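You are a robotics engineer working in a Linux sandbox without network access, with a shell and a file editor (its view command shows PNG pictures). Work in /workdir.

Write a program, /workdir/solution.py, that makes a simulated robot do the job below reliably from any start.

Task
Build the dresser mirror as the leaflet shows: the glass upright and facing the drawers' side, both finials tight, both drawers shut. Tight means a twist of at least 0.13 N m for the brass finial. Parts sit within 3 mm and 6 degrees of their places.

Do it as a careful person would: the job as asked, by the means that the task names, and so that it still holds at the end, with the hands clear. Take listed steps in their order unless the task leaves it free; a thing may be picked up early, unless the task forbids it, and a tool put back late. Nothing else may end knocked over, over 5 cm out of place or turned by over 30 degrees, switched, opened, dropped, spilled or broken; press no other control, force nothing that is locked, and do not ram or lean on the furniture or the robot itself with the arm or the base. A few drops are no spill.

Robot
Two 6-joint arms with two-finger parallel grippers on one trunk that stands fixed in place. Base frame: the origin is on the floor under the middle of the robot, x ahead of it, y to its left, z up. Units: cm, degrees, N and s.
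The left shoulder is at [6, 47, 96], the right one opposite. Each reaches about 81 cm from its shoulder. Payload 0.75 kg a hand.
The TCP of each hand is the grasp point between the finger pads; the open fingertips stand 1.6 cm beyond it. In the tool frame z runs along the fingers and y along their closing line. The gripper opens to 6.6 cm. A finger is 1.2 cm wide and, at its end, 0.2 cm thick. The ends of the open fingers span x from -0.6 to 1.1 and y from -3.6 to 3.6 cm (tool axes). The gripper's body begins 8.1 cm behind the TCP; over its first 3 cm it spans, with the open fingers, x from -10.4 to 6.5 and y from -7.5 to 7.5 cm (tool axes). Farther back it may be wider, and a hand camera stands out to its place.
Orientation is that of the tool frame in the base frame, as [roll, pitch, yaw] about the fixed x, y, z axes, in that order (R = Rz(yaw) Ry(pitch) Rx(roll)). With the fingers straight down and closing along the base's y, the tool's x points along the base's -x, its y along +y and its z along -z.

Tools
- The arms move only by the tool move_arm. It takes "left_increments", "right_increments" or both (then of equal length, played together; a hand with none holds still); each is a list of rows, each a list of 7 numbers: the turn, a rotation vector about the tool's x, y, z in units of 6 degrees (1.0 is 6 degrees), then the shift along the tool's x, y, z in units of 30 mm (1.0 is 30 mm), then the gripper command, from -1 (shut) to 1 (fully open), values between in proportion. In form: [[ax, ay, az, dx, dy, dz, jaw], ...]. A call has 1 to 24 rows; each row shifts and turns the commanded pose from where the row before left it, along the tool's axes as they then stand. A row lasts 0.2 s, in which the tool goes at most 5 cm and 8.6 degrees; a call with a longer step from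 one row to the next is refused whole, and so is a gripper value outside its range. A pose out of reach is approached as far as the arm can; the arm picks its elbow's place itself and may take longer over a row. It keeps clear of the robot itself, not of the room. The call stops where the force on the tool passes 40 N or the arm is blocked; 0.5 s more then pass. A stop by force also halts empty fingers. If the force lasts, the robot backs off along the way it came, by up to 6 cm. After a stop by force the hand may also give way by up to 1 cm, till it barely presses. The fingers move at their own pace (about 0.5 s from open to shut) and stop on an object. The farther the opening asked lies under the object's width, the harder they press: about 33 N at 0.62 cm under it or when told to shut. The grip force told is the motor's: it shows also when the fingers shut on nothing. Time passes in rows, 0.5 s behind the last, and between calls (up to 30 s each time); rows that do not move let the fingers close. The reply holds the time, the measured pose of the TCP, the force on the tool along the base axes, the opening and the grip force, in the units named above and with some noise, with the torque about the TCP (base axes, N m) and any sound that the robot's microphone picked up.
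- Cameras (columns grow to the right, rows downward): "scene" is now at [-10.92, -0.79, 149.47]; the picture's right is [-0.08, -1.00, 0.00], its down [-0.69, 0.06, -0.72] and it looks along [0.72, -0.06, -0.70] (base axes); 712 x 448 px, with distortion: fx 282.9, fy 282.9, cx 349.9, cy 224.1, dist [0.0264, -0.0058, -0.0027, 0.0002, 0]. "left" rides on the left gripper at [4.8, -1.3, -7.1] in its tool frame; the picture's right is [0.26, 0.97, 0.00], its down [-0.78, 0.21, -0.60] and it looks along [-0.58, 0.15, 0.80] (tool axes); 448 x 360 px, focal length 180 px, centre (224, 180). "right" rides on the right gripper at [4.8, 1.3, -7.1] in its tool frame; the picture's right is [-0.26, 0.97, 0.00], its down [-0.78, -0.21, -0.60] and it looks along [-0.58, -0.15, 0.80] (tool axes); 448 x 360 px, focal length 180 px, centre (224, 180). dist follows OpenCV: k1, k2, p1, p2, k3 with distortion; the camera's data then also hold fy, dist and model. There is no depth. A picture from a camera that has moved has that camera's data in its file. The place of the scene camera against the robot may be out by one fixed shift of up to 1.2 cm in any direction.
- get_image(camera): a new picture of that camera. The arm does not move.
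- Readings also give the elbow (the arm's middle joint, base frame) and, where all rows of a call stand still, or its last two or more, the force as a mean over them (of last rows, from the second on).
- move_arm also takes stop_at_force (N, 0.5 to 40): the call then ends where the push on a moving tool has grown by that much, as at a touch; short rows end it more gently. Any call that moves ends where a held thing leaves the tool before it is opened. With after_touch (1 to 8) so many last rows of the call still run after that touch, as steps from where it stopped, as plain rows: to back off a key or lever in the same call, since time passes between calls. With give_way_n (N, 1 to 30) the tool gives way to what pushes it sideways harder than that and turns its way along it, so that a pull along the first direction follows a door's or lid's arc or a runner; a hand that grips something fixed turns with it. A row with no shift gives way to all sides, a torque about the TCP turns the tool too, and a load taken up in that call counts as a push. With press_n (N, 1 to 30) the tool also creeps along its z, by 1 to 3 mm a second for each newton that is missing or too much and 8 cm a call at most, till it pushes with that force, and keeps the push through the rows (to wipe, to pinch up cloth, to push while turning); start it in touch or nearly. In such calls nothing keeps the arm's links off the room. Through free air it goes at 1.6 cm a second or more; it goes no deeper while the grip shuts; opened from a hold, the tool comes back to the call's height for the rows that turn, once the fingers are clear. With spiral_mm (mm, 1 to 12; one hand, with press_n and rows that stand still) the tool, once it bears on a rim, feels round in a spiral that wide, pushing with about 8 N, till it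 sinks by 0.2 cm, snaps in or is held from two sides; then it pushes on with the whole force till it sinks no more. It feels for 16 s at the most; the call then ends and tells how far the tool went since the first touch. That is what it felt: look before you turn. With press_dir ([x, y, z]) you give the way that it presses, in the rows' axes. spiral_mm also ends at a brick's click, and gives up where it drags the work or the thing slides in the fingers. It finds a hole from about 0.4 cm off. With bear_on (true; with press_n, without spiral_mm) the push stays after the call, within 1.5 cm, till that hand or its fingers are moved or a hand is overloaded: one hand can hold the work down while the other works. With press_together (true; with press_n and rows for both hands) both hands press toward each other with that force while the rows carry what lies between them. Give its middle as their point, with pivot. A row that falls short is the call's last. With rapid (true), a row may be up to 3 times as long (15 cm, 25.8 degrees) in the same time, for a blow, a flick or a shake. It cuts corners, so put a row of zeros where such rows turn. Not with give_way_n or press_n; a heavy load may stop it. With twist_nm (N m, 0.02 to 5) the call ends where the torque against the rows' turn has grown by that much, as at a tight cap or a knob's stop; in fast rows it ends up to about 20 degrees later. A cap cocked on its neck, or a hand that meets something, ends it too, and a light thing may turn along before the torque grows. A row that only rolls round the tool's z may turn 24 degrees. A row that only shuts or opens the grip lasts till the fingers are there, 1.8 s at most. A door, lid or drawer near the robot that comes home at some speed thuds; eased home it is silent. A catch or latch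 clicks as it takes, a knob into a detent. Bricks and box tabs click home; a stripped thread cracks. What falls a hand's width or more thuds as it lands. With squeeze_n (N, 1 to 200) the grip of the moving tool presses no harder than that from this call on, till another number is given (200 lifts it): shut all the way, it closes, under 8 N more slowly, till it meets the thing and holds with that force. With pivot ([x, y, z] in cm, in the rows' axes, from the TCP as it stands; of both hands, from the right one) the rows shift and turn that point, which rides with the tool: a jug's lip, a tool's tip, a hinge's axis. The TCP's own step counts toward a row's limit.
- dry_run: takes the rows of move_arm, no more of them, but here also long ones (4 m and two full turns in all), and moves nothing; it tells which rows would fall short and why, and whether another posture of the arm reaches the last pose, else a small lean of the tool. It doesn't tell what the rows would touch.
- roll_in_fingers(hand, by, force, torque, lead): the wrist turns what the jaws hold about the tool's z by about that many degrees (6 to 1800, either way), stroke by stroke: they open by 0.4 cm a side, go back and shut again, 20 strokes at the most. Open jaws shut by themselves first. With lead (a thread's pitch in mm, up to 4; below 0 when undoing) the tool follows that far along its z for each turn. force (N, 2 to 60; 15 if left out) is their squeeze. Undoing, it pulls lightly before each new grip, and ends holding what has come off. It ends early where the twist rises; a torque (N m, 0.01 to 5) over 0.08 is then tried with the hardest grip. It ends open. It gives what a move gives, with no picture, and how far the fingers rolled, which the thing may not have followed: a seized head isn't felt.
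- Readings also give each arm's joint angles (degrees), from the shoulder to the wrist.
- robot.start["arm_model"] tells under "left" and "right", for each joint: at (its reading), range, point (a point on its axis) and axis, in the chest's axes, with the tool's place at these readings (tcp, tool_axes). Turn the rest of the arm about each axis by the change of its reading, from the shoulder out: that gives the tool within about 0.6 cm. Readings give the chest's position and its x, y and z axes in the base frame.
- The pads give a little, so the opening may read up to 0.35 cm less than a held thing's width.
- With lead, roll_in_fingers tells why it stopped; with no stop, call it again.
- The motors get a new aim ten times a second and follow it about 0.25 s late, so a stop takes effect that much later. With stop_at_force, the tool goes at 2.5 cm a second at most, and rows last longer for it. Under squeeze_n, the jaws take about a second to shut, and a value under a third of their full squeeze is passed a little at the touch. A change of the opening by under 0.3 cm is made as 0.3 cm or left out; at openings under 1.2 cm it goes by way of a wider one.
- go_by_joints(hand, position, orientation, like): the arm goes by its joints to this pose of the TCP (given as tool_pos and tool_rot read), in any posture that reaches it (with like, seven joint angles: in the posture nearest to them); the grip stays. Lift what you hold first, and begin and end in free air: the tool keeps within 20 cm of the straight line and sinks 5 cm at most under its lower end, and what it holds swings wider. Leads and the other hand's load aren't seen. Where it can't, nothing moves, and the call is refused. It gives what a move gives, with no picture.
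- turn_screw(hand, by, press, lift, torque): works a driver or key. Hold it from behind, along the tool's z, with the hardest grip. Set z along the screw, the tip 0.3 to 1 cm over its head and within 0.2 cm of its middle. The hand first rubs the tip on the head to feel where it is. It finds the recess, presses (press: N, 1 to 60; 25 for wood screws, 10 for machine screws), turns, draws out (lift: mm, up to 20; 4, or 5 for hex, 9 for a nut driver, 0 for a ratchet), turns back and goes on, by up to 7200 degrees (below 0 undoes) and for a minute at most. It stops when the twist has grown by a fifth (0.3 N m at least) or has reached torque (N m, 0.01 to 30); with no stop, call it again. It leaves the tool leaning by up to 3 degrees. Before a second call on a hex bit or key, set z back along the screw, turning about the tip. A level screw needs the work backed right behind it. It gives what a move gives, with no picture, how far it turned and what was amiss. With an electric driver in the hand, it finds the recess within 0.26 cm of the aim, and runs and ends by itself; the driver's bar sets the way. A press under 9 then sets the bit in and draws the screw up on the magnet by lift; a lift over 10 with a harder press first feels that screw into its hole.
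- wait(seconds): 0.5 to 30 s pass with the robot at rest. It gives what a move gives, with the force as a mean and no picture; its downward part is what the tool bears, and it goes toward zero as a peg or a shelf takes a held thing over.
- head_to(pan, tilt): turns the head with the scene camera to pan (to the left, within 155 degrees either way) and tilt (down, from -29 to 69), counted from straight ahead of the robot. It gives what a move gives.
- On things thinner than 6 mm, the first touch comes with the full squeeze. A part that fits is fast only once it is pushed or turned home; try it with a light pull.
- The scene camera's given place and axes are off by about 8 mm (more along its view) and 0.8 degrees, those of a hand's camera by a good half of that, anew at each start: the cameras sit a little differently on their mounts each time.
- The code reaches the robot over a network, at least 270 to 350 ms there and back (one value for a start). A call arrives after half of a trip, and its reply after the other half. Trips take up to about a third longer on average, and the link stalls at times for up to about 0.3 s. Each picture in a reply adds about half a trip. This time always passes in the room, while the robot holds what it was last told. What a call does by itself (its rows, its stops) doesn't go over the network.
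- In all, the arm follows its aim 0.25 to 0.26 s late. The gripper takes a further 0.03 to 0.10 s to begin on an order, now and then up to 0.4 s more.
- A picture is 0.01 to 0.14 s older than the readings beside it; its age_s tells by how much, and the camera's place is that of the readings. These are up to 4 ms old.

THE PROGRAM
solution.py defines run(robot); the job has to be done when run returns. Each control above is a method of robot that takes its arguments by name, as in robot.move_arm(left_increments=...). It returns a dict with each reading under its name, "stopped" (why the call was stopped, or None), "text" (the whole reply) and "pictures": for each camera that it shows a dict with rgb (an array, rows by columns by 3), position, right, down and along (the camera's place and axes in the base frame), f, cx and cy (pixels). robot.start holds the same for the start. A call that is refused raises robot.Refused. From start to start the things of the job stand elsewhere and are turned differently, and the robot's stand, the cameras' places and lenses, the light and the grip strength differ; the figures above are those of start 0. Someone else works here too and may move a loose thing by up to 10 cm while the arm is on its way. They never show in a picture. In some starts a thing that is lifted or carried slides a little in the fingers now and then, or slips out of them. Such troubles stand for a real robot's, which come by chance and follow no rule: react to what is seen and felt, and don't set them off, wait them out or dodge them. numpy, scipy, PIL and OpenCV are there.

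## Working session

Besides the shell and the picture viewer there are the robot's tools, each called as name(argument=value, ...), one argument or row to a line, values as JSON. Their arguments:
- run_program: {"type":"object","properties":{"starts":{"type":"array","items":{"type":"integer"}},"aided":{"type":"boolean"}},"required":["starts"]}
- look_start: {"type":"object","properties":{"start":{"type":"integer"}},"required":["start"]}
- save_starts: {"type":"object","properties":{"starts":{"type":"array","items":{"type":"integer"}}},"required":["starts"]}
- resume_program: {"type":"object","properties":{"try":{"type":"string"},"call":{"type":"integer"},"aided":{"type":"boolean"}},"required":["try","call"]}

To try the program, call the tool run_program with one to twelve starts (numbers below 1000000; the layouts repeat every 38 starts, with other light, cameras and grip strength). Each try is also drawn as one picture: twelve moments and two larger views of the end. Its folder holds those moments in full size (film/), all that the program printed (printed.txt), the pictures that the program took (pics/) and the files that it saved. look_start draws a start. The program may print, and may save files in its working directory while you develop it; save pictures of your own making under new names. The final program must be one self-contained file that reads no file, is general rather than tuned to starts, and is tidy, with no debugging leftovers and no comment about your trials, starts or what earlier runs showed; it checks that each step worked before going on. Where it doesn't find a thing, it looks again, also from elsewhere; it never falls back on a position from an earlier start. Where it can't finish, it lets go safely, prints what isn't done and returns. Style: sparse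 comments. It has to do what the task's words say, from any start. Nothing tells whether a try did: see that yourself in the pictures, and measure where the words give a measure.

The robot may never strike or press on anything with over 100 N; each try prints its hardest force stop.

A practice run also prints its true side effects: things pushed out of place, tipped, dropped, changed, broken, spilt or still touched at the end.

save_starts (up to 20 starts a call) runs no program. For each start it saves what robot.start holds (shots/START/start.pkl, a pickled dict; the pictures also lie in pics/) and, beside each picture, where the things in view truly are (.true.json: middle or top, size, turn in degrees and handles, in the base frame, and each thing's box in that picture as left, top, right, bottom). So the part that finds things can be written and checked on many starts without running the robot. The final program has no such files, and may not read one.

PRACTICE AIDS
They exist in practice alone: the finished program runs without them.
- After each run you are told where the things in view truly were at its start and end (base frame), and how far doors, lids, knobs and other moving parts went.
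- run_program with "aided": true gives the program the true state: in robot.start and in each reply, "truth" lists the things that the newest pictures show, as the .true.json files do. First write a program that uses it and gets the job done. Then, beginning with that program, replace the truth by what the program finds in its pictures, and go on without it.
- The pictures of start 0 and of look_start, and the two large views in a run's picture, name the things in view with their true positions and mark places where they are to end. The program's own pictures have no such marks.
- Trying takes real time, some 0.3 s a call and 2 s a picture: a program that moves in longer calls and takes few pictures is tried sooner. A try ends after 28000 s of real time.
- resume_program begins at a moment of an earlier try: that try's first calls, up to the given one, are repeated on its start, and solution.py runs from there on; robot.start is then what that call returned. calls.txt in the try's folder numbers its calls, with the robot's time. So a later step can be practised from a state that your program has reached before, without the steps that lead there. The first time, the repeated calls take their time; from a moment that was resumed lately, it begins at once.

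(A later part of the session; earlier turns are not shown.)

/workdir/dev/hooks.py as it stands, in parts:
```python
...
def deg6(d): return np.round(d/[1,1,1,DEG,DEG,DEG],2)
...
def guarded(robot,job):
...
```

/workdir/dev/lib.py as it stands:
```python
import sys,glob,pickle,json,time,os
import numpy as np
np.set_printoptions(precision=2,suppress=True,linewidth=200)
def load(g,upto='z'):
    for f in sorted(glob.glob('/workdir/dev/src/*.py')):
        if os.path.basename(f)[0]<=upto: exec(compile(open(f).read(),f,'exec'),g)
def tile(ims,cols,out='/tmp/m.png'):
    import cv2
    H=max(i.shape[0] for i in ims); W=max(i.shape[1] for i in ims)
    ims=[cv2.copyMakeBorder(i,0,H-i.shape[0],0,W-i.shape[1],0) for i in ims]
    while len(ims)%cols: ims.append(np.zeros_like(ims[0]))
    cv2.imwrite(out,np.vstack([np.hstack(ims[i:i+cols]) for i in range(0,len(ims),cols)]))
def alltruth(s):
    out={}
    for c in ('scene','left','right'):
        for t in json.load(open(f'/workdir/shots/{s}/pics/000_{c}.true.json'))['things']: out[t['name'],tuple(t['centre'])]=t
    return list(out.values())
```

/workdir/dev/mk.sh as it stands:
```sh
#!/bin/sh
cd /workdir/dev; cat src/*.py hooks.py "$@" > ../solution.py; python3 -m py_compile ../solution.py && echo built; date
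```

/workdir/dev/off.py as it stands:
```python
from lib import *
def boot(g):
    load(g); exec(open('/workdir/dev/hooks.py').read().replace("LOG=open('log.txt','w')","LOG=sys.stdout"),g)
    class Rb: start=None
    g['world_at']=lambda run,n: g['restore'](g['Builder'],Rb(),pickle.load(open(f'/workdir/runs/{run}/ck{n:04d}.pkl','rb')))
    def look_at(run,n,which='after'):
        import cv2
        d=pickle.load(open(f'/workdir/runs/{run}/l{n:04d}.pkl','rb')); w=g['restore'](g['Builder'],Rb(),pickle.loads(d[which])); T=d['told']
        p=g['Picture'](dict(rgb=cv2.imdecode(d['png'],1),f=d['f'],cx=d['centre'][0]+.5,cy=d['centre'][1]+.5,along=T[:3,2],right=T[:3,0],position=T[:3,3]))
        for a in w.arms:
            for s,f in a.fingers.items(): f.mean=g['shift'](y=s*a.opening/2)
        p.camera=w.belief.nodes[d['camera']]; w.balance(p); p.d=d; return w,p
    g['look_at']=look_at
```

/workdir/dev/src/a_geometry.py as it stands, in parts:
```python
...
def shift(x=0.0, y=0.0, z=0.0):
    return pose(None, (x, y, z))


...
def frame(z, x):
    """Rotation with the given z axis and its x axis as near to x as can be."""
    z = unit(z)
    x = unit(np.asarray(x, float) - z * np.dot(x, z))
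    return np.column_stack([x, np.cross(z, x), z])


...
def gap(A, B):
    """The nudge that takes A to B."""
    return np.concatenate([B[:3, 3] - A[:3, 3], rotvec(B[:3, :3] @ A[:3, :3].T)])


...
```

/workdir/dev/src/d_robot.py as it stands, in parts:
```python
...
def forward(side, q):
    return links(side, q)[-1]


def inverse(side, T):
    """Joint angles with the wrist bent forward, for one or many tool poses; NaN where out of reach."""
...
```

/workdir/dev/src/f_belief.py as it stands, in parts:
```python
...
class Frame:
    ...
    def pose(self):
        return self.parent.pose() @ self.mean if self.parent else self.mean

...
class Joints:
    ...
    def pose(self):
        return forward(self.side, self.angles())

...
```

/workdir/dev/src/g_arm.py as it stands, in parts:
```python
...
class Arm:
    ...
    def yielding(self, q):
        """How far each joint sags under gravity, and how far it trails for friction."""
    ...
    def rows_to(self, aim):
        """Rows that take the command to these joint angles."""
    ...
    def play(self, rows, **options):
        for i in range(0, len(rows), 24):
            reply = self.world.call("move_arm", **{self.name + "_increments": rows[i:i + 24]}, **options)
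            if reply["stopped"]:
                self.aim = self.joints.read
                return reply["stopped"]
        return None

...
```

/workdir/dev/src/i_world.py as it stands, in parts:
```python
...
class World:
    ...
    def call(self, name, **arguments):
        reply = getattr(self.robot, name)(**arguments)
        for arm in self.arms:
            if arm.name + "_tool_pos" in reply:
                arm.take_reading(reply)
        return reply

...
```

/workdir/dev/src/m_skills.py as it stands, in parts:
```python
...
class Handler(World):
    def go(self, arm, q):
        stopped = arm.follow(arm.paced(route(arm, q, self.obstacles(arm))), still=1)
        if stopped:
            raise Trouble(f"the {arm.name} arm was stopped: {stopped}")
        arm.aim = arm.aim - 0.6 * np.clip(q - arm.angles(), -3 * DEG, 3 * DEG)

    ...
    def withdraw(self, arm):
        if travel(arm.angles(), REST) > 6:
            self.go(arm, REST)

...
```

```bash
cd /workdir/runs/014_start26; grep -v " look \| find " log.txt | awk -F'[][]' '$2>=100 && $2<=235' | cut -c1-200 | sed 's/joints allow a turn[^]]*]//'; echo; awk -F'[][]' '$2>=44 && $2<=64' ../014_start1/log.txt | grep -v " look "
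```

```text
[100]   mv l 4 at [41.9 11.  81.9] miss [0.19 0.33 0.09 0.15 0.01 2.63] F [-7.9 10.4  3.7] w 1.65
[102]   jaw l 2.78 -> 2.76 0.2 F [ 1.8 -2.5  1.1]
[103]   mv l 5 at [41.7 11.1 84.8] miss [-0.14  0.16 -0.16 -0.24 -0.35  2.5 ] F [-1.2  0.1 -5.1] w 2.73
[105] slide [  6.2  -10.66   0.     0.06] [  6.5 -11.5   0.    0. ] [] [('left', np.int64(0), 3)]
[106]   mv l 3 at [41.8 11.  84.8] miss [-0.05  0.11 -0.13 -0.36 -0.46  3.44] F [-3.5  4.2  1.3] w 2.73
[108]   mv l 3 at [41.9 10.9 83.6] miss [ 0.04 -0.07  0.18 -0.48 -0.22  1.27] F [-3.4  3.2  2.6] w 2.73
[109]   mv l 3 at [41.9 10.9 83.6] miss [ 0.09 -0.02  0.13 -0.26 -0.4   0.87] F [-2.   2.5  1.5] w 2.73
[111]   mv l 4 at [41.8 10.9 82.4] miss [-0.05 -0.03  0.44 -0.26 -0.17 -0.34] F [-0.4  3.2 14.3] w 2.66
[112]   jaw l 0.0 -> 0.0 26.0 F [ 0.1  1.7 14. ]
[113]   jaw l 2.78 -> 2.8 0.1 F [ 1.8 -2.1  0.8]
[114]   mv l 3 at [41.7 11.  83.8] miss [-0.09  0.09 -0.1   0.31  0.29 -0.04] F [ 0.9  0.2 -5.6] w 2.8
[114] TROUBLE the fingers missed the plinth
[114] CHECKPOINT step
[114] slide [  6.2  -10.67   0.     0.06] [  6.5 -11.5   0.    0. ] [] [('left', np.int64(1), 3)]
[116]   mv l 27 at [42.7 11.  85.3] miss [ 0.04  0.03  0.28 -0.26 -0.29  1.16] F [ 1.3 -0.6  2.4] w 2.8
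[118]   mv l 3 at [42.6 10.8 83.5] miss [-0.03 -0.11  0.06 -0.48 -0.13  0.8 ] F [ 0.6 -2.3  3.5] w 2.8
[120]   mv l 4 at [42.6 11.  81.9] miss [-0.09  0.04 -0.05 -0.13  0.16 -0.27] F [-1.5  0.3  2.5] w 2.8
[121]   jaw l 0.0 -> 1.65 33.0 F [-1.3 -0.2  5.2]
[122]   mv l 4 at [42.6 11.  81.8] miss [ 0.19  0.37  0.1  -0.07  0.01  2.73] F [-8.6 10.8  5.1] w 1.65
[124]   jaw l 2.78 -> 2.73 0.0 F [-4.6  7.6  2.9]
[125]   mv l 5 at [42.5 11.  84.6] miss [-0.16  0.11 -0.19  0.26  0.27 -0.3 ] F [ 3.9 -1.8 -4.6] w 2.76
[127] slide [  6.28 -10.78   0.     0.06] [  6.5 -11.5   0.    0. ] [] [('left', np.int64(1), 3)]
[128]   mv l 4 at [42.4 11.  84.7] miss [-0.13  0.02 -0.14  0.05  0.36 -0.22] F [10.1 -9.1 -1.9] w 2.76
[130]   mv l 3 at [42.5 10.8 83.5] miss [ 0.01 -0.12  0.13 -0.14  0.04  0.24] F [ 2.3 -1.6  2.9] w 2.76
[132]   mv l 4 at [42.5 11.  81.9] miss [-0.04  0.03 -0.01 -0.02 -0.2  -0.19] F [-0.6 -1.4  3. ] w 2.76
[133]   jaw l 0.0 -> 1.65 33.2 F [ 2.9 -3.3 10.5]
[134]   mv l 4 at [42.5 10.9 81.8] miss [ 0.13  0.27  0.1   0.03 -0.09  2.43] F [-9.3 10.6  4.9] w 1.65
[136]   jaw l 2.78 -> 2.76 0.1 F [-2.4  0.9 -0.6]
[137]   mv l 4 at [42.5 11.1 84.7] miss [-0.13  0.16 -0.22 -0.24 -0.54  2.67] F [ 0.9 -0.5 -4.7] w 2.76
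[139] slide [  6.27 -10.73   0.     0.05] [  6.5 -11.5   0.    0. ] [] [('left', np.int64(1), 3)]
[140]   mv l 3 at [42.5 11.  84.8] miss [-0.15  0.11 -0.08 -0.47 -0.68  3.1 ] F [-8.7  7.8 -0.6] w 2.76
[142]   mv l 3 at [42.7 10.9 83.3] miss [ 0.04 -0.07 -0.04 -0.44 -0.33  1.46] F [-8.6  8.7  0.1] w 2.76
[143]   mv l 3 at [42.8 11.  83.4] miss [ 0.07  0.02 -0.03 -0.23 -0.12  0.96] F [-8.2  6.6  0.2] w 2.76
[145]   mv l 4 at [42.7 11.1 81.9] miss [-0.03  0.15 -0.01  0.33  0.2  -0.08] F [-1.3  2.7  5.3] w 2.73
[146]   jaw l 0.0 -> 1.65 33.0 F [ 2.4 -1.8  7.4]
[147]   mv l 4 at [42.7 11.  81.9] miss [ 0.28  0.26  0.1   0.32 -0.    2.21] F [-6.5  9.4  0.5] w 1.65
[149]   jaw l 2.78 -> 2.73 0.0 F [-2.1  1.5 -1.3]
[150]   mv l 5 at [42.7 11.  84.9] miss [-0.01  0.13  0.    0.25 -0.03  0.1 ] F [-0.9  0.3 -4.7] w 2.73
[152] slide [  6.21 -10.74   0.     0.05] [  6.5 -11.5   0.    0. ] [] [('left', np.int64(1), 2)]
[153]   mv l 3 at [42.7 11.  84.9] miss [-0.06  0.03 -0.01  0.03  0.07  0.89] F [ 8.7 -8.3 -2.8] w 2.73
[155]   mv l 3 at [42.7 10.9 83.5] miss [-0.01 -0.05  0.12 -0.3   0.07 -0.  ] F [ 0.5 -1.2  3.1] w 2.73
[157]   mv l 4 at [42.9 11.  82.4] miss [ 0.13 -0.01  0.56 -0.18 -0.31  0.2 ] F [ 0.   0.4 12. ] w 2.69
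[158]   jaw l 0.0 -> 0.0 25.2 F [ 1.1  0.6 13.8]
[159]   jaw l 2.78 -> 2.8 0.0 F [ 1.2 -1.1  0.6]
[160]   mv l 3 at [43.  11.1 83.9] miss [ 0.03  0.05 -0.06  0.21 -0.01  0.35] F [ 0.5 -0.2 -5. ] w 2.8
[160] TROUBLE the fingers missed the plinth
[160] CHECKPOINT step
[160] slide [  6.22 -10.75   0.     0.05] [  6.5 -11.5   0.    0. ] [] [('left', np.int64(14), 2)]
[161]   mv l 18 at [44.8  9.1 85.1] miss [ 0.09  0.07  0.15 -0.52 -0.18  0.89] F [-7.5  7.4  0.4] w 4.41
[163]   mv l 3 at [45.   9.  83.6] miss [ 0.17 -0.05  0.17 -0.35 -0.35  0.53] F [-4.3  5.7  2.1] w 4.41
[165]   mv l 3 at [44.9  9.  83.4] miss [ 0.08 -0.04  0.01  0.01 -0.36  0.04] F [-3.4  4.1  1.7] w 4.41
[166]   mv l 4 at [44.8  9.1 82.5] miss [-0.03 -0.03  0.57 -0.18 -0.16 -0.3 ] F [-1.9  1.1 10.8] w 4.44
[167]   jaw l 0.0 -> 0.0 25.3 F [-0.8 -0.8 11.8]
[168]   jaw l 4.38 -> 4.38 0.1 F [0.7 0.1 0.9]
[169]   mv l 3 at [44.7  9.  83.9] miss [-0.08  0.01 -0.12 -0.18 -0.02 -0.06] F [ 2.1 -3.6 -4. ] w 4.38
[169] TROUBLE the fingers missed the plinth
[169] CHECKPOINT step
[169] slide [  6.2  -10.7    0.     0.05] [  6.5 -11.5   0.    0. ] [] [('left', np.int64(15), 3)]
[171]   mv l 30 at [44.8 10.  85. ] miss [-0.06  0.13  0.06  0.06 -0.05  0.81] F [-2.1  1.1  2.5] w 4.38
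[173]   mv l 3 at [44.8  9.8 83.5] miss [ 0.11 -0.12  0.13 -0.31 -0.2   0.32] F [ 0.6 -1.   3.4] w 4.38
[175]   mv l 4 at [44.8  9.8 81.9] miss [ 0.05 -0.05  0.02 -0.11  0.03 -0.06] F [-1.4  0.3  4.6] w 4.38
[176]   jaw l 0.0 -> 3.25 33.2 F [-4.   3.   7.5]
[177]   mv l 4 at [44.8  9.7 81.9] miss [0.42 0.39 0.11 0.22 0.   2.  ] F [-9.2 12.2  3.8] w 3.25
[179]   jaw l 4.38 -> 4.34 0.1 F [-4.3  2.8 -1.1]
[180]   mv l 4 at [44.8  9.6 84.7] miss [-0.01 -0.03 -0.19 -0.04 -0.01 -0.58] F [ 2.8 -2.9 -5.4] w 4.34
[182] plan upright left 93 cost 6.8 take 0.7 spot [38.35  8.89 81.93]
[184]   mv l 27 at [42.2 29.4 82.8] miss [-0.06 -0.12 -0.26 -0.27  0.07  0.45] F [ 6.3 -3.5 -3.8] w 4.34
[186]   mv l 4 at [42.4 29.5 80.7] miss [ 0.14 -0.05  0.12 -0.37 -0.32 -0.14] F [ 0.5 -1.2  3.8] w 4.34
[188]   mv l 6 at [42.2 29.5 78. ] miss [-0.02 -0.07  0.    0.16 -0.01 -0.09] F [0.7 0.4 2.9] w 4.34
[189]   jaw l 0.0 -> 1.89 33.3 F [-3.6  1.4  5.5]
[190]   mv l 5 at [42.1 29.4 81.7] miss [-0.13 -0.02 -0.26  0.29  0.11  0.23] F [ 0.2 -0.2 -6.2] w 1.89
[193]   mv l 28 at [38.9  2.1 86.9] miss [-0.1  -0.17 -0.07 -0.13  0.12  0.01] F [-9.9 12.4 -0.8] w 1.89
[195]   mv l 5 at [38.9  2.3 83.4] miss [-0.09  0.08 -0.25  0.42  0.11 -0.01] F [-9.5 10.1  0.8] w 1.89
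[196]   mv l 3 at [39.   2.3 83.5] miss [ 0.02  0.06 -0.19  0.11  0.18 -0.01] F [ 8.1 -9.7 -3.2] w 1.89
[197]   mv l 5 at [39.1  2.2 83.1] miss [ 0.11 -0.03  0.26 -0.27 -0.05 -0.04] F [ 0.3 -0.1  2.2] w 1.89
[198]   jaw l 4.4 -> 4.38 0.0 F [-2.6  5.1  0.8]
[199]   mv l 6 at [39.3  2.3 88. ] miss [ 0.1   0.03  0.09  0.24 -0.23  0.04] F [-0.5 -0.7 -5. ] w 4.38
[200] plan upright right 92 cost 1.4 take 1.4 direct
[201]   mv l 17 at [ 32.1  49.3 108.7] miss [0.1  0.06 0.07 0.01 0.04 0.31] F [6.3 0.  3.1] w 4.38
[202]   mv r 17 at [39.  0. 88.] miss [-0.17  0.08  0.23 -0.02 -0.    0.19] F [-7.3 -9.9  0.9] w 4.55
[204]   mv r 4 at [39.2  0.8 85.7] miss [ 0.07  0.21  0.3   0.5  -0.5  -0.11] F [-1.4 -1.4  2.8] w 4.55
[206]   mv r 3 at [39.1  0.6 85.3] miss [-0.01  0.01 -0.1   0.23  0.09  0.27] F [-4.7 -4.8  0.9] w 4.55
[207]   mv r 6 at [39.   1.1 82.7] miss [-0.06 -0.14 -0.2  -0.37  0.48  0.17] F [ -6.1 -10.3   1.8] w 4.55
[208]   jaw r 0.0 -> 1.89 30.0 F [ -7.8 -10.8   1.8]
[209]   mv r 5 at [39.   1.2 86.4] miss [-0.09 -0.04 -0.37 -0.51  0.28 -0.1 ] F [-0.1  0.4 -6. ] w 1.89
[212]   mv r 32 at [42.5  8.4 93.4] miss [ 0.04  0.04 -0.08 -0.08  0.15 -0.15] F [-1.2  0.1  2.3] w 1.89
[215]   mv l 24 at [37.  11.9 86.7] miss [-0.31 -0.14  0.1  -0.2  -0.3  -0.51] F [-4.8  4.3  2.5] w 6.58
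[217]   mv r 5 at [42.3  8.8 91.3] miss [-0.09  0.06  0.09  0.21 -0.41  0.07] F [1.1 1.2 3.2] w 1.89
[219]   lined [[-0.13, -0.39, -0.14]]
[220]   mv r 2 at [42.3  8.6 90.9] miss [-0.12 -0.04 -0.3  -0.24  0.37  0.05] F [-7.2 -6.6  2.9] w 1.89
[222]   lined [[0.1, 0.2, -0.13]]
[223]   mv r 2 at [42.3  8.6 91.2] miss [-0.05  0.04 -0.01  0.35 -0.36  0.04] F [-8.2 -7.7  2.1] w 1.89
[223]   lined [[-0.1, 0.02, -0.01]]
[224]   mv r 2 at [42.4  8.6 91.1] miss [ 0.03 -0.01 -0.07 -0.   -0.07 -0.06] F [ 3.1  4.2 -6.2] w 1.89
[224]   lined [[0.01, 0.05, -0.07]]
[224] CHECKPOINT lined
[225] move_arm {'press_n': 18, 'press_dir': [0.9531423632650502, 0.053109210756777395, 0.2978238524401754]} -> None | right 
[227]   misfit [[-0.59, 0.14, 2.64]]
[228]   mv r 2 at [42.7  8.7 91.7] miss [ 0.15  0.07  0.22  0.87 -1.18 -0.17] F [ 4.1  4.4 -2. ] w 1.89
[229]   mv r 2 at [42.4  8.6 90.9] miss [ 0.04  0.13 -0.5   0.95 -0.86 -0.37] F [ 7.2  5.2 -3.3] w 1.89
[231]   lined [[0.14, 0.38, -0.46]]
[232]   mv r 2 at [42.5  8.6 90.8] miss [ 0.15 -0.06 -0.55  0.9  -0.41 -0.74] F [-5.1 -6.5  8.1] w 1.89
[234]   lined [[-0.21, -0.05, -0.53]]
[235]   mv r 2 at [42.4  8.6 90.8] miss [ 0.03  0.06 -0.53  0.96  0.18  0.03] F [ 6.3  4.7 -2.4] w 1.89
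[235]   lined [[-0.23, 0.0, -0.52]]

[45]   mv r 27 at [ 32.1 -49.1 109. ] miss [ 0.17  0.14  0.33  0.09 -0.15  0.21] F [ 6.6 -0.5  3. ] w 2.77
[47]   mv l 28 at [41.7  9.7 84.6] miss [-0.08  0.05 -0.16 -0.03  0.21 -0.1 ] F [-4.2  6.1  1.5] w 2.81
[49]   mv l 3 at [41.9  9.5 83.3] miss [-0.04 -0.08  0.02 -0.05 -0.07  0.02] F [-5.1  5.   1.8] w 2.81
[51]   mv l 4 at [41.8  9.5 82.2] miss [-0.06 -0.08  0.46  0.06  0.1  -0.24] F [-2.9  2.3 10.8] w 2.77
[52]   jaw l 0.0 -> 0.0 22.0 F [ 0.1 -1.9 13.6]
[53]   jaw l 2.78 -> 2.81 0.2 F [ 0.3 -1.6  2.7]
[54]   mv l 3 at [42.   9.6 83. ] miss [ 0.07  0.09 -0.11  0.49  0.17 -0.08] F [-1.6  0.3 -4.5] w 2.81
[54] TROUBLE the fingers missed the plinth
[54] CHECKPOINT step
[54] slide [ 0.18 -6.59  0.   -0.08] [-0.5 -8.   0.   0. ] [] [('left', np.int64(1), 3)]
[56]   mv l 28 at [42.6  9.5 84.7] miss [-0.08 -0.01 -0.06 -0.03  0.28  0.08] F [-2.   2.2  1.1] w 2.81
[58]   mv l 3 at [42.7  9.4 83.5] miss [ 0.03 -0.09  0.27 -0.1  -0.33  0.05] F [ 1.5 -2.2  3.4] w 2.81
[60]   mv l 3 at [42.7  9.6 83.1] miss [ 0.04  0.14 -0.14 -0.06 -0.   -0.  ] F [ 0.4 -2.6  2.9] w 2.81
[61]   mv l 3 at [42.6  9.6 83.1] miss [-0.04  0.12 -0.18  0.27  0.27  0.08] F [-7.6  9.   0.5] w 2.81
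[62]   mv l 3 at [42.6  9.4 83.2] miss [-0.01 -0.06 -0.04  0.05  0.1   0.08] F [-0.3  1.4 -4.9] w 2.81
[63]   mv l 4 at [42.6  9.4 81.8] miss [-0.05 -0.05  0.05 -0.15 -0.11  0.06] F [ 0.6 -0.6  2.9] w 2.81
[64]   jaw l 0.0 -> 1.66 28.4 F [ 2.6 -2.4  8.5]
```

```bash
cd /workdir/dev; cat > ex11.py <<'E'
def job(w):
    rng=np.random.default_rng(1); log=[]
    for arm in w.arms: w.withdraw(arm)
    def gbj(arm,q):
        T=forward(arm.side,q)
        r=w.call('go_by_joints',hand=arm.name,position=T[:3,3].tolist(),orientation=Rotation.from_matrix(T[:3,:3]).as_euler('xyz',degrees=True).tolist(),like=np.insert(np.degrees(q),2,0).tolist())
        arm.aim=q; return r
    def rec(arm,tag): log.append((tag,arm.side,arm.aim.copy(),arm.joints.read.copy(),DEV['reply']['clock'],arm.force))
    for arm,z,p in ((w.arms[0],[.5,-.6,-.75],[41,-8,104]),(w.arms[1],[.1,.1,-1],[42,-10,98]),(w.arms[1],[.6,.8,-.25],[42,8,102])):
        T0=pose(frame(z,[0,0,-1] if z[2]>-.9 else [1,0,0]),p); q0=inverse(arm.side,T0); up=inverse(arm.side,shift(z=2)@T0)
        w.go(arm,up); gbj(arm,up); S=str(p)
        for k in range(7):
            gbj(arm,up); gbj(arm,q0); rec(arm,S+'gbj')
        for k in range(7):
            arm.play(arm.rows_to(up)+arm.rows_to(up)); arm.play(sum([arm.rows_to(up+(q0-up)*t) for t in(.4,.7,.9,1,1)],[])); rec(arm,S+'rows')
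        d=arm.yielding(q0)[1]
        for k in range(7):
            rows=[]
            for i,a in enumerate(np.linspace(1.7,.3,11)): rows+=arm.rows_to(q0+d*a*(-1)**(i+k))+arm.rows_to(arm.aim)
            arm.play(rows+arm.rows_to(q0)); rec(arm,S+'dither')
        for k in range(4):
            gbj(arm,up); gbj(arm,q0); rec(arm,S+'pre')
            along=forward(arm.side,q0)[:3,:3].T@-Z
            arm.play(arm.rows_to(arm.aim)*(1,2,4,8)[k],press_n=8,press_dir=along.tolist()); rec(arm,S+'press%d'%k)
            arm.play(arm.rows_to(arm.aim)*2); rec(arm,S+'after')
        for k in range(3):
            gbj(arm,inverse(arm.side,shift(z=-2)@T0)); gbj(arm,q0); rec(arm,S+'preup')
            arm.play(arm.rows_to(arm.aim)*(2,4,8)[k],press_n=8,press_dir=along.tolist()); rec(arm,S+'press%d'%k)
        gbj(arm,up); w.withdraw(arm)
    pickle.dump(log,open('log.pkl','wb'))
def run(robot): guarded(robot,job)
E
./mk.sh ex11.py
```

```text
built
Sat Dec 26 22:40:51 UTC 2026
```

run_program(
  starts=[1,26],
  aided=true,
)

```text
start 1: the program ran to its end; ended at 392 s after 205 calls; force stops 0; side effects: none; picture: runs/015_start1/film.png
truly, at the start (base frame, cm): mirror plinth middle [52.0, 0.0, 77.8], turned -90.0 degrees; mirror upright middle [36.5, 24.5, 76.8], turned -56.0 degrees; trinket drawer middle [53.8, 20.7, 76.7], turned 23.0 degrees; mirror upright middle [42.5, 24.5, 76.8], turned -56.0 degrees; trinket drawer middle [37.1, -10.8, 76.7], turned -154.0 degrees; framed mirror middle [58.5, -25.0, 82.0], turned -90.0 degrees; crest rail middle [46.6, -33.6, 76.7], turned -79.0 degrees; brass finial middle [34.4, -25.9, 76.1], turned -110.0 degrees; brass finial middle [35.9, -31.4, 76.1], turned 179.0 degrees; mirror project board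 middle [47.0, 0.0, 75.2], turned -90.0 degrees
truly, at the end (base frame, cm): mirror plinth middle [52.0, 0.0, 77.8], turned -90.0 degrees; mirror upright middle [36.5, 24.5, 76.8], turned -56.0 degrees; trinket drawer middle [53.8, 20.7, 76.7], turned 23.0 degrees; mirror upright middle [42.5, 24.5, 76.8], turned -56.0 degrees; trinket drawer middle [37.1, -10.8, 76.7], turned -154.0 degrees; framed mirror middle [58.5, -25.0, 82.0], turned -90.0 degrees; crest rail middle [46.6, -33.6, 76.7], turned -79.0 degrees; brass finial middle [34.4, -25.9, 76.1], turned -110.0 degrees; brass finial middle [35.9, -31.4, 76.1], turned 179.0 degrees

start 26: the program ran to its end; ended at 394 s after 205 calls; force stops 0; side effects: none; picture: runs/015_start26/film.png
truly, at the start (base frame, cm): mirror plinth middle [56.5, 14.8, 77.8], turned 88.0 degrees; mirror upright middle [42.0, 31.5, 76.8], turned -53.0 degrees; trinket drawer middle [63.9, 30.9, 76.7], turned -90.0 degrees; mirror upright middle [48.0, 31.4, 76.8], turned -53.0 degrees; trinket drawer middle [39.6, -13.7, 76.7], turned 87.0 degrees; framed mirror middle [63.6, -18.1, 82.0], turned -90.0 degrees; crest rail middle [54.6, -18.1, 76.7], turned -90.0 degrees; brass finial middle [43.1, -4.6, 76.1], turned -128.0 degrees; brass finial middle [36.7, -2.4, 76.1], turned -59.0 degrees; mirror project board middle [52.3, 6.9, 75.2], turned -90.0 degrees
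truly, at the end (base frame, cm): mirror plinth middle [56.5, 14.8, 77.8], turned 88.0 degrees; mirror upright middle [42.0, 31.5, 76.8], turned -53.0 degrees; trinket drawer middle [63.9, 30.9, 76.7], turned -90.0 degrees; mirror upright middle [48.0, 31.4, 76.8], turned -53.0 degrees; trinket drawer middle [39.6, -13.7, 76.7], turned 87.0 degrees; framed mirror middle [63.6, -18.1, 82.0], turned -90.0 degrees; crest rail middle [54.6, -18.1, 76.7], turned -90.0 degrees; brass finial middle [43.1, -4.6, 76.1], turned -128.0 degrees; brass finial middle [36.7, -2.4, 76.1], turned -59.0 degrees
```

```bash
cd /workdir/dev; cat > /tmp/a2.py <<'E'
import sys; sys.path.insert(0,'/workdir/dev')
from off import *; boot(globals())
import itertools
for run in sys.argv[1:]:
  log=pickle.load(open(f'/workdir/runs/{run}/log.pkl','rb')); print(run)
  prev=None;t0=0
  for tag,g in itertools.groupby(log,key=lambda r:r[0]):
    g=list(g); D=np.array([deg6(gap(forward(r[1],r[2]),forward(r[1],r[3]))) for r in g])
    if len(g)>1: print(tag,'mean',D.mean(0),'sd',D.std(0,ddof=1),'dt %.1f'%np.diff([r[4] for r in g]).mean())
    elif 'pre' in tag and 'press' not in tag: prev=g[0]
    else: print('   ',tag,deg6(gap(forward(prev[1],prev[3]),forward(prev[1],g[0][3]))),'dt %.1f'%(g[0][4]-prev[4]),g[0][5])
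E
python3 /tmp/a2.py 015_start1 015_start26
```

```text
015_start1
[41, -8, 104]gbj mean [-0.04 -0.02 -0.67  0.69  0.3   0.08] sd [0.02 0.03 0.12 0.08 0.06 0.05] dt 2.3
[41, -8, 104]rows mean [-0.07 -0.04 -0.95  0.92  0.55  0.01] sd [0.06 0.03 0.22 0.14 0.22 0.1 ] dt 3.1
[41, -8, 104]dither mean [ 0.04 -0.02 -1.99  1.89  1.1   0.05] sd [0.12 0.12 0.35 0.24 0.2  0.2 ] dt 6.7
    [41, -8, 104]press0 [-0.01  0.06 -0.49  0.12  0.01  0.07] dt 1.0 [ 4.9 -8.6  3.3]
    [41, -8, 104]after [-0.    0.08 -0.53  0.12  0.01  0.07] dt 2.3 [ 3.5 -7.8  2.5]
    [41, -8, 104]press1 [ 0.01  0.01 -0.56 -0.2  -0.07  0.03] dt 1.3 [ 3.7 -7.7  3.6]
    [41, -8, 104]after [ 0.01  0.02 -0.6  -0.12 -0.01  0.03] dt 2.6 [ 4.6 -7.5  2.7]
    [41, -8, 104]press2 [-0.04  0.07 -1.31  0.05 -0.06  0.07] dt 1.7 [ 4.2 -7.2  2.7]
    [41, -8, 104]after [-0.04  0.09 -1.34  0.05 -0.06  0.07] dt 3.0 [ 4.  -7.   2.7]
    [41, -8, 104]press3 [-0.04  0.02 -2.06 -0.46 -0.38  0.  ] dt 2.5 [ 2.6 -4.9  4.5]
    [41, -8, 104]after [-0.04  0.03 -2.11 -0.39 -0.32  0.  ] dt 3.8 [ 2.8 -4.   3.4]
    [41, -8, 104]press0 [ 0.07 -0.21  0.33 -0.71 -0.4  -0.14] dt 1.3 [ 3.6 -6.8  3.8]
    [41, -8, 104]press1 [ 0.02 -0.11 -0.49 -0.51 -0.33 -0.17] dt 1.7 [ 4.  -7.2  2.6]
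    [41, -8, 104]press2 [ 0.01 -0.08 -1.45 -0.86 -0.53 -0.14] dt 2.5 [ 3.9 -5.   3.4]
[42, -10, 98]gbj mean [ 0.   -0.06 -0.43 -0.39  0.56 -0.07] sd [0.02 0.   0.05 0.05 0.08 0.01] dt 2.3
[42, -10, 98]rows mean [-0.01 -0.04 -0.51 -0.54  0.67 -0.08] sd [0.05 0.03 0.09 0.07 0.07 0.01] dt 3.1
[42, -10, 98]dither mean [-0.02 -0.06 -1.44 -1.28  1.24 -0.12] sd [0.08 0.1  0.28 0.25 0.24 0.07] dt 5.5
    [42, -10, 98]press0 [-0.06 -0.05 -0.34 -0.   -0.    0.  ] dt 1.0 [6.9 6.8 1.3]
    [42, -10, 98]after [-0.06 -0.07 -0.36  0.   -0.    0.  ] dt 2.3 [5.2 5.6 1.5]
    [42, -10, 98]press1 [-0.03 -0.05 -0.59 -0.   -0.1   0.  ] dt 1.2 [4.6 6.1 3.3]
    [42, -10, 98]after [-0.04 -0.06 -0.61 -0.   -0.1  -0.  ] dt 2.6 [4.5 4.7 2.4]
    [42, -10, 98]press2 [ 0.01 -0.03 -1.05  0.3  -0.2   0.02] dt 1.7 [4.2 4.6 3.7]
    [42, -10, 98]after [-0.08 -0.1  -1.27  0.1  -0.    0.01] dt 2.9 [4.8 5.8 0.9]
    [42, -10, 98]press3 [-0.02 -0.03 -2.13  0.49 -0.51 -0.06] dt 2.4 [1.8 2.8 3.4]
    [42, -10, 98]after [-0.03 -0.04 -2.16  0.49 -0.51 -0.06] dt 3.7 [2.6 2.1 2.5]
    [42, -10, 98]press0 [ 0.07  0.08 -0.16  0.3  -0.2  -0.08] dt 1.3 [5.9 5.4 3. ]
    [42, -10, 98]press1 [ 0.12  0.13 -0.51  0.39 -0.4  -0.07] dt 1.7 [4.3 4.3 2.4]
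    [42, -10, 98]press2 [ 0.1   0.1  -1.58  0.69 -0.61 -0.05] dt 2.4 [2.8 3.4 3.1]
[42, 8, 102]gbj mean [ 0.06 -0.03 -0.53 -0.53  0.59 -0.11] sd [0.02 0.04 0.05 0.03 0.02 0.05] dt 2.4
[42, 8, 102]rows mean [ 0.01  0.01 -0.65 -0.64  0.52  0.02] sd [0.03 0.03 0.07 0.11 0.08 0.05] dt 3.2
[42, 8, 102]dither mean [ 0.07 -0.12 -2.05 -1.76  0.98 -0.1 ] sd [0.07 0.1  0.19 0.21 0.1  0.13] dt 5.7
    [42, 8, 102]press0 [-0.01 -0.02 -0.01  0.25 -0.16 -0.1 ] dt 1.1 [2.7 2.5 2.5]
    [42, 8, 102]after [-0.02 -0.03 -0.05  0.24 -0.18 -0.  ] dt 2.3 [4.  2.6 2.9]
    [42, 8, 102]press1 [-0.09 -0.08 -0.08  0.43 -0.26  0.09] dt 1.2 [1.7 1.9 2.9]
    [42, 8, 102]after [-0.09 -0.08 -0.11  0.43 -0.26  0.09] dt 2.4 [ 1.7 -0.5  2.7]
    [42, 8, 102]press2 [-0.05 -0.04 -0.46  0.61 -0.53  0.01] dt 1.6 [1.9 1.  3.8]
    [42, 8, 102]after [-0.05 -0.05 -0.53  0.51 -0.49  0.01] dt 2.9 [0.3 0.8 4.2]
    [42, 8, 102]press3 [-0.02 -0.14 -1.69  0.65 -0.46 -0.1 ] dt 2.4 [1.4 1.2 3.7]
    [42, 8, 102]after [-0.03 -0.15 -1.74  0.56 -0.42 -0.1 ] dt 3.6 [0.6 0.5 3.1]
    [42, 8, 102]press0 [-0.01  0.06  0.2   0.45 -0.23  0.09] dt 1.3 [ 3.3  3.5 -1. ]
    [42, 8, 102]press1 [ 0.05  0.16  0.48  1.31 -0.75  0.08] dt 1.6 [2.8 5.  1. ]
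    [42, 8, 102]press2 [ 0.01  0.04  0.33  2.2  -1.24  0.05] dt 2.5 [0.1 1.  3.5]
015_start26
[41, -8, 104]gbj mean [ 0.07  0.02 -0.62  0.7   0.51  0.07] sd [0.02 0.03 0.12 0.09 0.06 0.06] dt 2.3
[41, -8, 104]rows mean [ 0.03 -0.02 -0.95  0.95  0.65 -0.  ] sd [0.01 0.04 0.1  0.09 0.04 0.04] dt 3.1
[41, -8, 104]dither mean [ 0.05 -0.12 -2.    1.75  1.01  0.02] sd [0.05 0.02 0.19 0.21 0.17 0.17] dt 6.8
    [41, -8, 104]press0 [-0.02  0.02 -0.3  -0.08 -0.06 -0.  ] dt 1.1 [ 5.7 -8.4  3.1]
    [41, -8, 104]after [-0.02  0.03 -0.33 -0.08 -0.06 -0.  ] dt 2.4 [ 4.1 -7.9  1.6]
    [41, -8, 104]press1 [-0.01  0.04 -0.57 -0.08 -0.06 -0.  ] dt 1.3 [ 3.4 -7.1  2.1]
    [41, -8, 104]after [-0.01  0.05 -0.59 -0.08 -0.06 -0.  ] dt 2.5 [ 2.  -5.2  2.8]
    [41, -8, 104]press2 [-0.02  0.06 -1.16 -0.08 -0.06  0.  ] dt 1.7 [ 3.4 -6.3  3.2]
    [41, -8, 104]after [-0.03  0.07 -1.17 -0.08 -0.06 -0.  ] dt 2.9 [ 3.4 -6.9  2.5]
    [41, -8, 104]press3 [-0.01  0.08 -2.16 -0.39 -0.32 -0.  ] dt 2.4 [ 2.6 -4.5  2.5]
    [41, -8, 104]after [-0.04  0.09 -2.22 -0.31 -0.25 -0.1 ] dt 3.7 [ 2.7 -6.3  2.7]
    [41, -8, 104]press0 [ 0.05 -0.11 -0.02 -0.43 -0.26 -0.07] dt 1.3 [ 4.2 -7.8  2.4]
    [41, -8, 104]press1 [ 0.02 -0.1  -0.46 -0.51 -0.33 -0.17] dt 1.7 [ 4.5 -8.1  3.4]
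    [41, -8, 104]press2 [ 0.01 -0.07 -1.52 -0.71 -0.4  -0.14] dt 2.5 [ 3.3 -4.9  2.3]
[42, -10, 98]gbj mean [-0.09  0.   -0.34 -0.27  0.5   0.06] sd [0.01 0.03 0.07 0.08 0.08 0.04] dt 2.3
[42, -10, 98]rows mean [-0.02 -0.02 -0.49 -0.37  0.59  0.04] sd [0.02 0.02 0.04 0.05 0.05 0.01] dt 3.1
[42, -10, 98]dither mean [-0.02 -0.04 -1.43 -1.25  1.21  0.11] sd [0.05 0.06 0.07 0.09 0.08 0.16] dt 5.5
    [42, -10, 98]press0 [ 0.    0.01 -0.3   0.   -0.    0.  ] dt 1.2 [4.9 4.5 2.4]
    [42, -10, 98]after [-0.04 -0.03 -0.38  0.   -0.    0.  ] dt 2.5 [3.7 1.7 0.8]
    [42, -10, 98]press1 [-0.01 -0.02 -0.62  0.1  -0.    0.01] dt 1.3 [3.7 4.3 2.8]
    [42, -10, 98]after [-0.02 -0.03 -0.65  0.1  -0.    0.01] dt 2.6 [3.6 3.6 1.5]
    [42, -10, 98]press2 [-0.07 -0.04 -1.22  0.1  -0.1   0.01] dt 1.6 [2.9 3.2 3.6]
    [42, -10, 98]after [-0.07 -0.04 -1.24  0.1  -0.1   0.01] dt 2.9 [1.9 2.2 3.3]
    [42, -10, 98]press3 [-0.02 -0.01 -2.04  0.5  -0.4  -0.06] dt 2.5 [1.1 2.2 3.2]
    [42, -10, 98]after [-0.03 -0.02 -2.08  0.5  -0.4   0.04] dt 3.8 [1.2 1.2 3.7]
    [42, -10, 98]press0 [ 0.09  0.05 -0.07  0.2  -0.2   0.02] dt 1.2 [4.4 5.  3.1]
    [42, -10, 98]press1 [ 0.12  0.13 -0.49  0.5  -0.5   0.04] dt 1.6 [3.3 4.  3.3]
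    [42, -10, 98]press2 [ 0.1   0.1  -1.49  0.69 -0.6   0.06] dt 2.4 [2.2 3.4 3.8]
[42, 8, 102]gbj mean [-0.11  0.07 -0.56 -0.55  0.43  0.06] sd [0.02 0.02 0.05 0.04 0.03 0.04] dt 2.4
[42, 8, 102]rows mean [-0.1   0.02 -0.66 -0.64  0.45  0.07] sd [0.02 0.04 0.09 0.04 0.02 0.06] dt 3.2
[42, 8, 102]dither mean [ 0.04 -0.15 -2.13 -1.87  1.06 -0.17] sd [0.05 0.04 0.09 0.07 0.07 0.18] dt 5.7
    [42, 8, 102]press0 [ 0.    0.04  0.09  0.27 -0.13  0.09] dt 1.1 [2.5 4.1 2.6]
    [42, 8, 102]after [-0.01  0.03  0.05  0.26 -0.16 -0.  ] dt 2.4 [2.4 2.6 1.7]
    [42, 8, 102]press1 [-0.02 -0.04 -0.09  0.39 -0.32  0.  ] dt 1.2 [2.1 2.1 2.8]
    [42, 8, 102]after [-0.02 -0.04 -0.11  0.37 -0.34 -0.09] dt 2.5 [1.8 0.1 2.4]
    [42, 8, 102]press2 [-0.02 -0.03 -0.36  0.72 -0.54  0.1 ] dt 1.7 [0.7 0.8 2.8]
    [42, 8, 102]after [-0.02 -0.05 -0.41  0.62 -0.5   0.  ] dt 2.9 [0.5 0.1 4.1]
    [42, 8, 102]press3 [-0.05 -0.14 -1.66  0.73 -0.52 -0.  ] dt 2.5 [1.2 1.1 4.2]
    [42, 8, 102]after [-0.05 -0.14 -1.71  0.72 -0.54 -0.  ] dt 3.8 [1.3 0.5 3.2]
    [42, 8, 102]press0 [ 0.01  0.09  0.23  0.56 -0.08  0.06] dt 1.3 [ 3.1  4.7 -1.5]
    [42, 8, 102]press1 [ 0.01  0.13  0.45  1.28 -0.62  0.16] dt 1.6 [3.6 5.1 0.8]
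    [42, 8, 102]press2 [-0.02  0.08  0.38  2.16 -1.12  0.15] dt 2.4 [0.4 1.  3.6]
```

```bash
cd /workdir/runs/014_start13; grep -v " find " log.txt | awk -F'[][]' '$2>=11 && $2<=62' | cut -c1-260 | sed 's/joints allow a turn[^]]*]//'; echo ...; tail -42 log.txt | cut -c1-200
```

```text
[11] look right boa:0.77/288 
[12]   mv l 12 at [55.8 20.6 95. ] miss [-0.1  -0.   -0.15  0.03  0.01 -0.1 ] F [-9.4  4.6 -1.7] w 6.61
[13]   mv r 7 at [ 43.7 -32.1  96. ] miss [-0.04 -0.04  0.02 -0.21 -0.   -0.1 ] F [ 3.7  1.7 -2. ] w 6.61
[14] look head boa:0.83/495 pli:0.94/244 mir:0.94/222 upr:0.92/135 upr:0.65/125 dra:0.96/108 dra:0.77/90 fin:0.76/63 fin:0.86/52  pli err[-0.5  0.1  0.1] t0
[15] look left boa:0.92/261 pli:0.94/140 upr:0.92/186 dra:0.90/169  pli err[-0.4 -0.   0.1] t0
[16] look right boa:0.92/198 mir:0.82/82 upr:0.80/161 dra:0.79/270 fin:0.93/66 fin:0.87/84  pli err[-0.4 -0.   0.1] t0
[16] CHECKPOINT step
[16] slide [0.21 4.95 0.   0.  ] [ -5.  -12.5   0.    0. ] ['drawer'] [('right', np.int64(32), 24)]
[16] plan drawer right 0 cost 5.3 take 0.7 spot [ 50.16 -58.02  74.02]
[17]   mv l 18 at [ 32.1  49.3 108.8] miss [ 0.15 -0.01  0.14 -0.04  0.13  0.24] F [ 6.8 -0.5  3.3] w 6.61
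[19]   mv r 40 at [ 39.8 -17.7  82.8] miss [ 0.06  0.   -0.05  0.1  -0.1   0.09] F [-6.5 -5.7  2.1] w 2.17
[20] look right dra:0.00/166 boa:0.94/51 pli:0.73/52  pli err[-0.4 -0.1  0.1] t0
[20] TROUBLE the drawer is not where it was
[20] CHECKPOINT step
[20] slide [0.21 4.93 0.   0.  ] [ -5.  -12.5   0.    0. ] ['drawer'] [('right', np.int64(32), 23)]
[20] plan drawer right 0 cost 5.3 take 0.7 spot [ 56.06 -61.01  74.05]
[21]   mv r 5 at [41.6 -9.2 83.6] miss [-0.13 -0.03 -0.15 -0.14  0.17 -0.1 ] F [-7.7 -8.4  0.3] w 2.17
[22] look right boa:0.93/79 pli:0.84/169 upr:0.94/63 dra:0.77/179  pli err[-0.5  0.1  0.1] t0
[23]   mv r 4 at [42.3 -8.8 81.2] miss [ 0.03 -0.06  0.01  0.03  0.24  0.08] F [-7.7 -8.3  1.8] w 2.17
[24] look right boa:0.98/52 pli:0.83/143 upr:0.90/57 dra:0.78/144  pli err[-0.5  0.1  0.1] t0
[25]   mv r 6 at [42.5 -8.6 78.8] miss [ 0.2   0.07  0.14  0.19 -0.47 -0.07] F [2.3 1.8 2.1] w 2.17
[26]   jaw r 0.0 -> 0.32 24.2 F [3.8 4.1 9.1]
[27]   mv r 5 at [42.5 -8.6 82.5] miss [-0.04  0.01 -0.23 -0.12 -0.05  0.12] F [-1.1 -1.5 -5.5] w 0.32
[28] look right boa:0.69/53 pli:0.81/193 upr:0.75/97 dra:0.84/73  dra err[-0.2  0.2  0.5] t1 pli err[-0.5  0.1  0.1] t0
[29] move_arm {} -> stopped in row 6 (right hand): the held thing left the tool; the commanded pose is now the measured one | right  stopped in row 6 (right hand): the held thing left the tool; the comma
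[29]   mv r 37 at [ 45.9 -13.4  88.1] miss [  -7.65   45.66    6.78    1.41    1.49 -131.6 ] F [0.8 0.4 0.7] w 0.0
[29] TROUBLE the right arm was stopped: stopped in row 6 (right hand): the held thing left the tool; the commanded pose is now the measured one
[30]   jaw r 2.2 -> 2.2 0.1 F [-4.3 -2.9 -1. ]
[31]   mv r 4 at [ 46.  -13.3  92.2] miss [ 0.16  0.1   1.12  0.82 -0.88 -0.06] F [-0.8 -0.4 -5.4] w 2.2
[32]   mv r 6 at [ 46.2 -15.6  97.4] miss [ 0.05  0.06  1.1   0.87 -1.    0.04] F [ 1.  -0.5 -4.3] w 6.61
[33] look head boa:0.83/502 pli:0.93/244 mir:0.91/182 upr:0.97/136 upr:0.65/94 rai:1.00/62 dra:0.79/92 fin:0.93/63 fin:0.90/51  pli err[-0.5  0.1  0.1] t0
[34] look right boa:0.95/211 pli:0.94/206 upr:0.56/52 rai:1.00/12 dra:0.87/49 fin:0.92/90 fin:0.89/91  pli err[-0.5  0.1  0.2] t0
[34] CHECKPOINT step
[34] slide [ 0.08  4.85  0.   -0.  ] [ -4.5 -12.5   0.    0. ] ['drawer'] [('right', np.int64(32), 21)]
[34] plan drawer right 28 cost 5.4 take 0.7 spot [ 53.02 -52.39  74.15]
[35]   mv r 7 at [39.3 -8.  83.4] miss [ 0.27  0.32  0.49  0.64 -0.59  0.14] F [1.3 2.3 1.9] w 2.24
[36] look right boa:0.98/59 pli:0.85/166 upr:1.00/8 dra:0.82/156  pli err[-0.4  0.1  0.2] t0
[37]   mv r 4 at [39.1 -8.4 80.6] miss [ 0.02  0.01  0.17 -0.03 -0.   -0.14] F [0.3 1.3 2.8] w 2.24
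[38] look right boa:0.98/51 pli:0.99/67 dra:0.76/146  pli err[-0.4  0.1  0.2] t0
[39]   mv r 6 at [39.2 -8.6 78. ] miss [ 0.08 -0.08  0.07  0.02 -0.29  0.34] F [0.1 0.8 2.4] w 2.24
[40]   jaw r 0.0 -> 0.32 24.3 F [4.3 4.3 8.1]
[41]   mv r 5 at [39.2 -8.6 81.9] miss [-0.04 -0.08 -0.03 -0.15  0.14  0.1 ] F [-1.6 -1.5 -5.6] w 0.32
[42] look right boa:1.00/37 pli:0.96/70 upr:0.57/12 dra:0.95/79  dra err[-0.6  0.1  0.5] t0 pli err[-0.4 -0.   0.2] t0
[43]   mv r 17 at [ 50.4 -54.3  81. ] miss [-0.1  -0.02  0.15  0.06 -0.34  0.08] F [10.8 -0.5 -2.6] w 0.32
[44] look right dra:0.69/90  dra err[-0.5  0.4  0.7] t5 pli err[-0.4 -0.   0.2] t0
[45]   mv r 5 at [ 50.6 -54.5  77.6] miss [ 0.06 -0.11  0.03  0.06  0.05 -0.03] F [ 1.1 -0.5  1.9] w 0.32
[46]   mv r 6 at [ 50.7 -54.5  77.3] miss [ 0.17 -0.09  0.5  -0.12 -0.46 -0.1 ] F [ 0.8 -0.3 13.4] w 0.32
[47]   jaw r 2.2 -> 2.2 0.0 F [ 3.2 -0.1 -0.5]
[48]   mv r 7 at [ 50.7 -54.1  82.3] miss [-0.11  0.02 -0.05  0.01  0.2  -0.19] F [-0.9  0.1 -4.8] w 2.2
[49] look right upr:0.40/70 boa:0.96/68 pli:0.82/39 mir:0.87/21 rai:0.95/96 dra:0.78/156  pli err[-0.6  1.   0.2] t0
[49] slide [-0.82  4.63  0.    0.04] [ -5.  -12.5   0.    0. ] [] [('right', np.int64(36), 24)]
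[50]   mv r 17 at [ 56.7 -14.3  84.8] miss [ 0.2   0.02  0.08  0.05 -0.08 -0.06] F [-9.1 -5.8  1.1] w 2.8
[51] look right upr:0.42/24 boa:0.96/128 pli:0.96/177 mir:0.93/81 rai:0.96/88  pli err[-0.3  0.1  0.2] t0
[52]   mv r 3 at [ 56.8 -15.3  83.1] miss [-0.01 -0.06 -0.2  -0.01  0.06 -0.01] F [3.9 2.4 2.7] w 2.8
[53] look right upr:0.39/21 boa:0.97/112 pli:0.99/129 mir:0.94/31 rai:0.99/73  pli err[-0.3  0.1  0.2] t0
[54]   mv r 4 at [ 57.3 -15.2  82.1] miss [ 0.18  0.04  0.19  0.24 -0.27  0.08] F [2.  2.9 3.1] w 2.8
[55]   jaw r 0.0 -> 1.65 24.1 F [2.5 2.6 4.5]
[56]   mv r 10 at [ 51.1 -16.2  82. ] miss [ 0.47 -0.38  0.09  0.61 -0.19 -1.94] F [13.4  7.8 -4.6] w 1.68
[57] look right boa:1.00/22 pli:1.00/90 upr:0.77/109 rai:1.00/57  pli err[-0.4  0.1  0.2] t0 pli err[-0.4  0.1  0.2] t0
[58]   mv r 11 at [ 43.3 -16.6  82. ] miss [ 0.38 -0.25  0.08  0.43 -0.35 -1.83] F [11.8  7.7 -4.9] w 1.71
[59] look right pli:0.99/91  pli err[-0.4  0.2  0.3] t1 pli err[-0.4  0.2  0.3] t1
[60]   mv r 11 at [ 40.2 -11.8  81.9] miss [ 0.37 -0.76  0.03 -0.52  0.34 -0.77] F [ -3.8 -10.8   1.4] w 1.65
[61] look right boa:0.75/12 pli:1.00/90  pli err[-0.4  0.1  0.1] t0 pli err[-0.4  0.1  0.1] t0
[62]   jaw r 2.78 -> 2.73 0.1 F [-1.9 -5.1  2.5]
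...
    if not w.step(): break
           ~~~~~~^^
  File "solution.py", line 1955, in step
    self.lower_into_place(part, 18, 0.1)
    ~~~~~~~~~~~~~~~~~~~~~^^^^^^^^^^^^^^^
  File "solution.py", line 1915, in lower_into_place
    self.release(arm)
    ~~~~~~~~~~~~^^^^^
  File "solution.py", line 1898, in release
    self.look_twice(arm)
    ~~~~~~~~~~~~~~~^^^^^
  File "solution.py", line 1838, in look_twice
    self.look(self.other(arm))
    ~~~~~~~~~^^^^^^^^^^^^^^^^^
  File "solution.py", line 1536, in look
    picture.support = self.absorb(picture)
                      ~~~~~~~~~~~^^^^^^^^^
  File "solution.py", line 2007, in absorb
    before=pickle.dumps(state_of(self)); r=_absorb(self,pic)
                                           ~~~~~~~^^^^^^^^^^
  File "solution.py", line 1143, in absorb
    before, support = self.belief.save(), self.fit_all(picture)
                                          ~~~~~~~~~~~~^^^^^^^^^
  File "solution.py", line 1131, in fit_all
    fit = self.fit(picture, frames)
  File "solution.py", line 1111, in fit
    return Fit(picture, picture.camera, self.placed, frames)
  File "solution.py", line 635, in __init__
    if self.outlines and self.search():
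                         ~~~~~~~~~~~^^
  File "solution.py", line 671, in search
    _, sizes, axes = np.linalg.svd(A.reshape(-1, A.shape[2]) / math.sqrt(len(uv)), full_matrices=False)
                     ~~~~~~~~~~~~~^^^^^^^^^^^^^^^^^^^^^^^^^^^^^^^^^^^^^^^^^^^^^^^^^^^^^^^^^^^^^^^^^^^^^
    u, s, vh = gufunc(a, signature=signature)
               ~~~~~~^^^^^^^^^^^^^^^^^^^^^^^^
    raise LinAlgError("SVD did not converge")
numpy.linalg.LinAlgError: SVD did not converge

[131] CHECKPOINT end
[131] cpu 60.454832745
```

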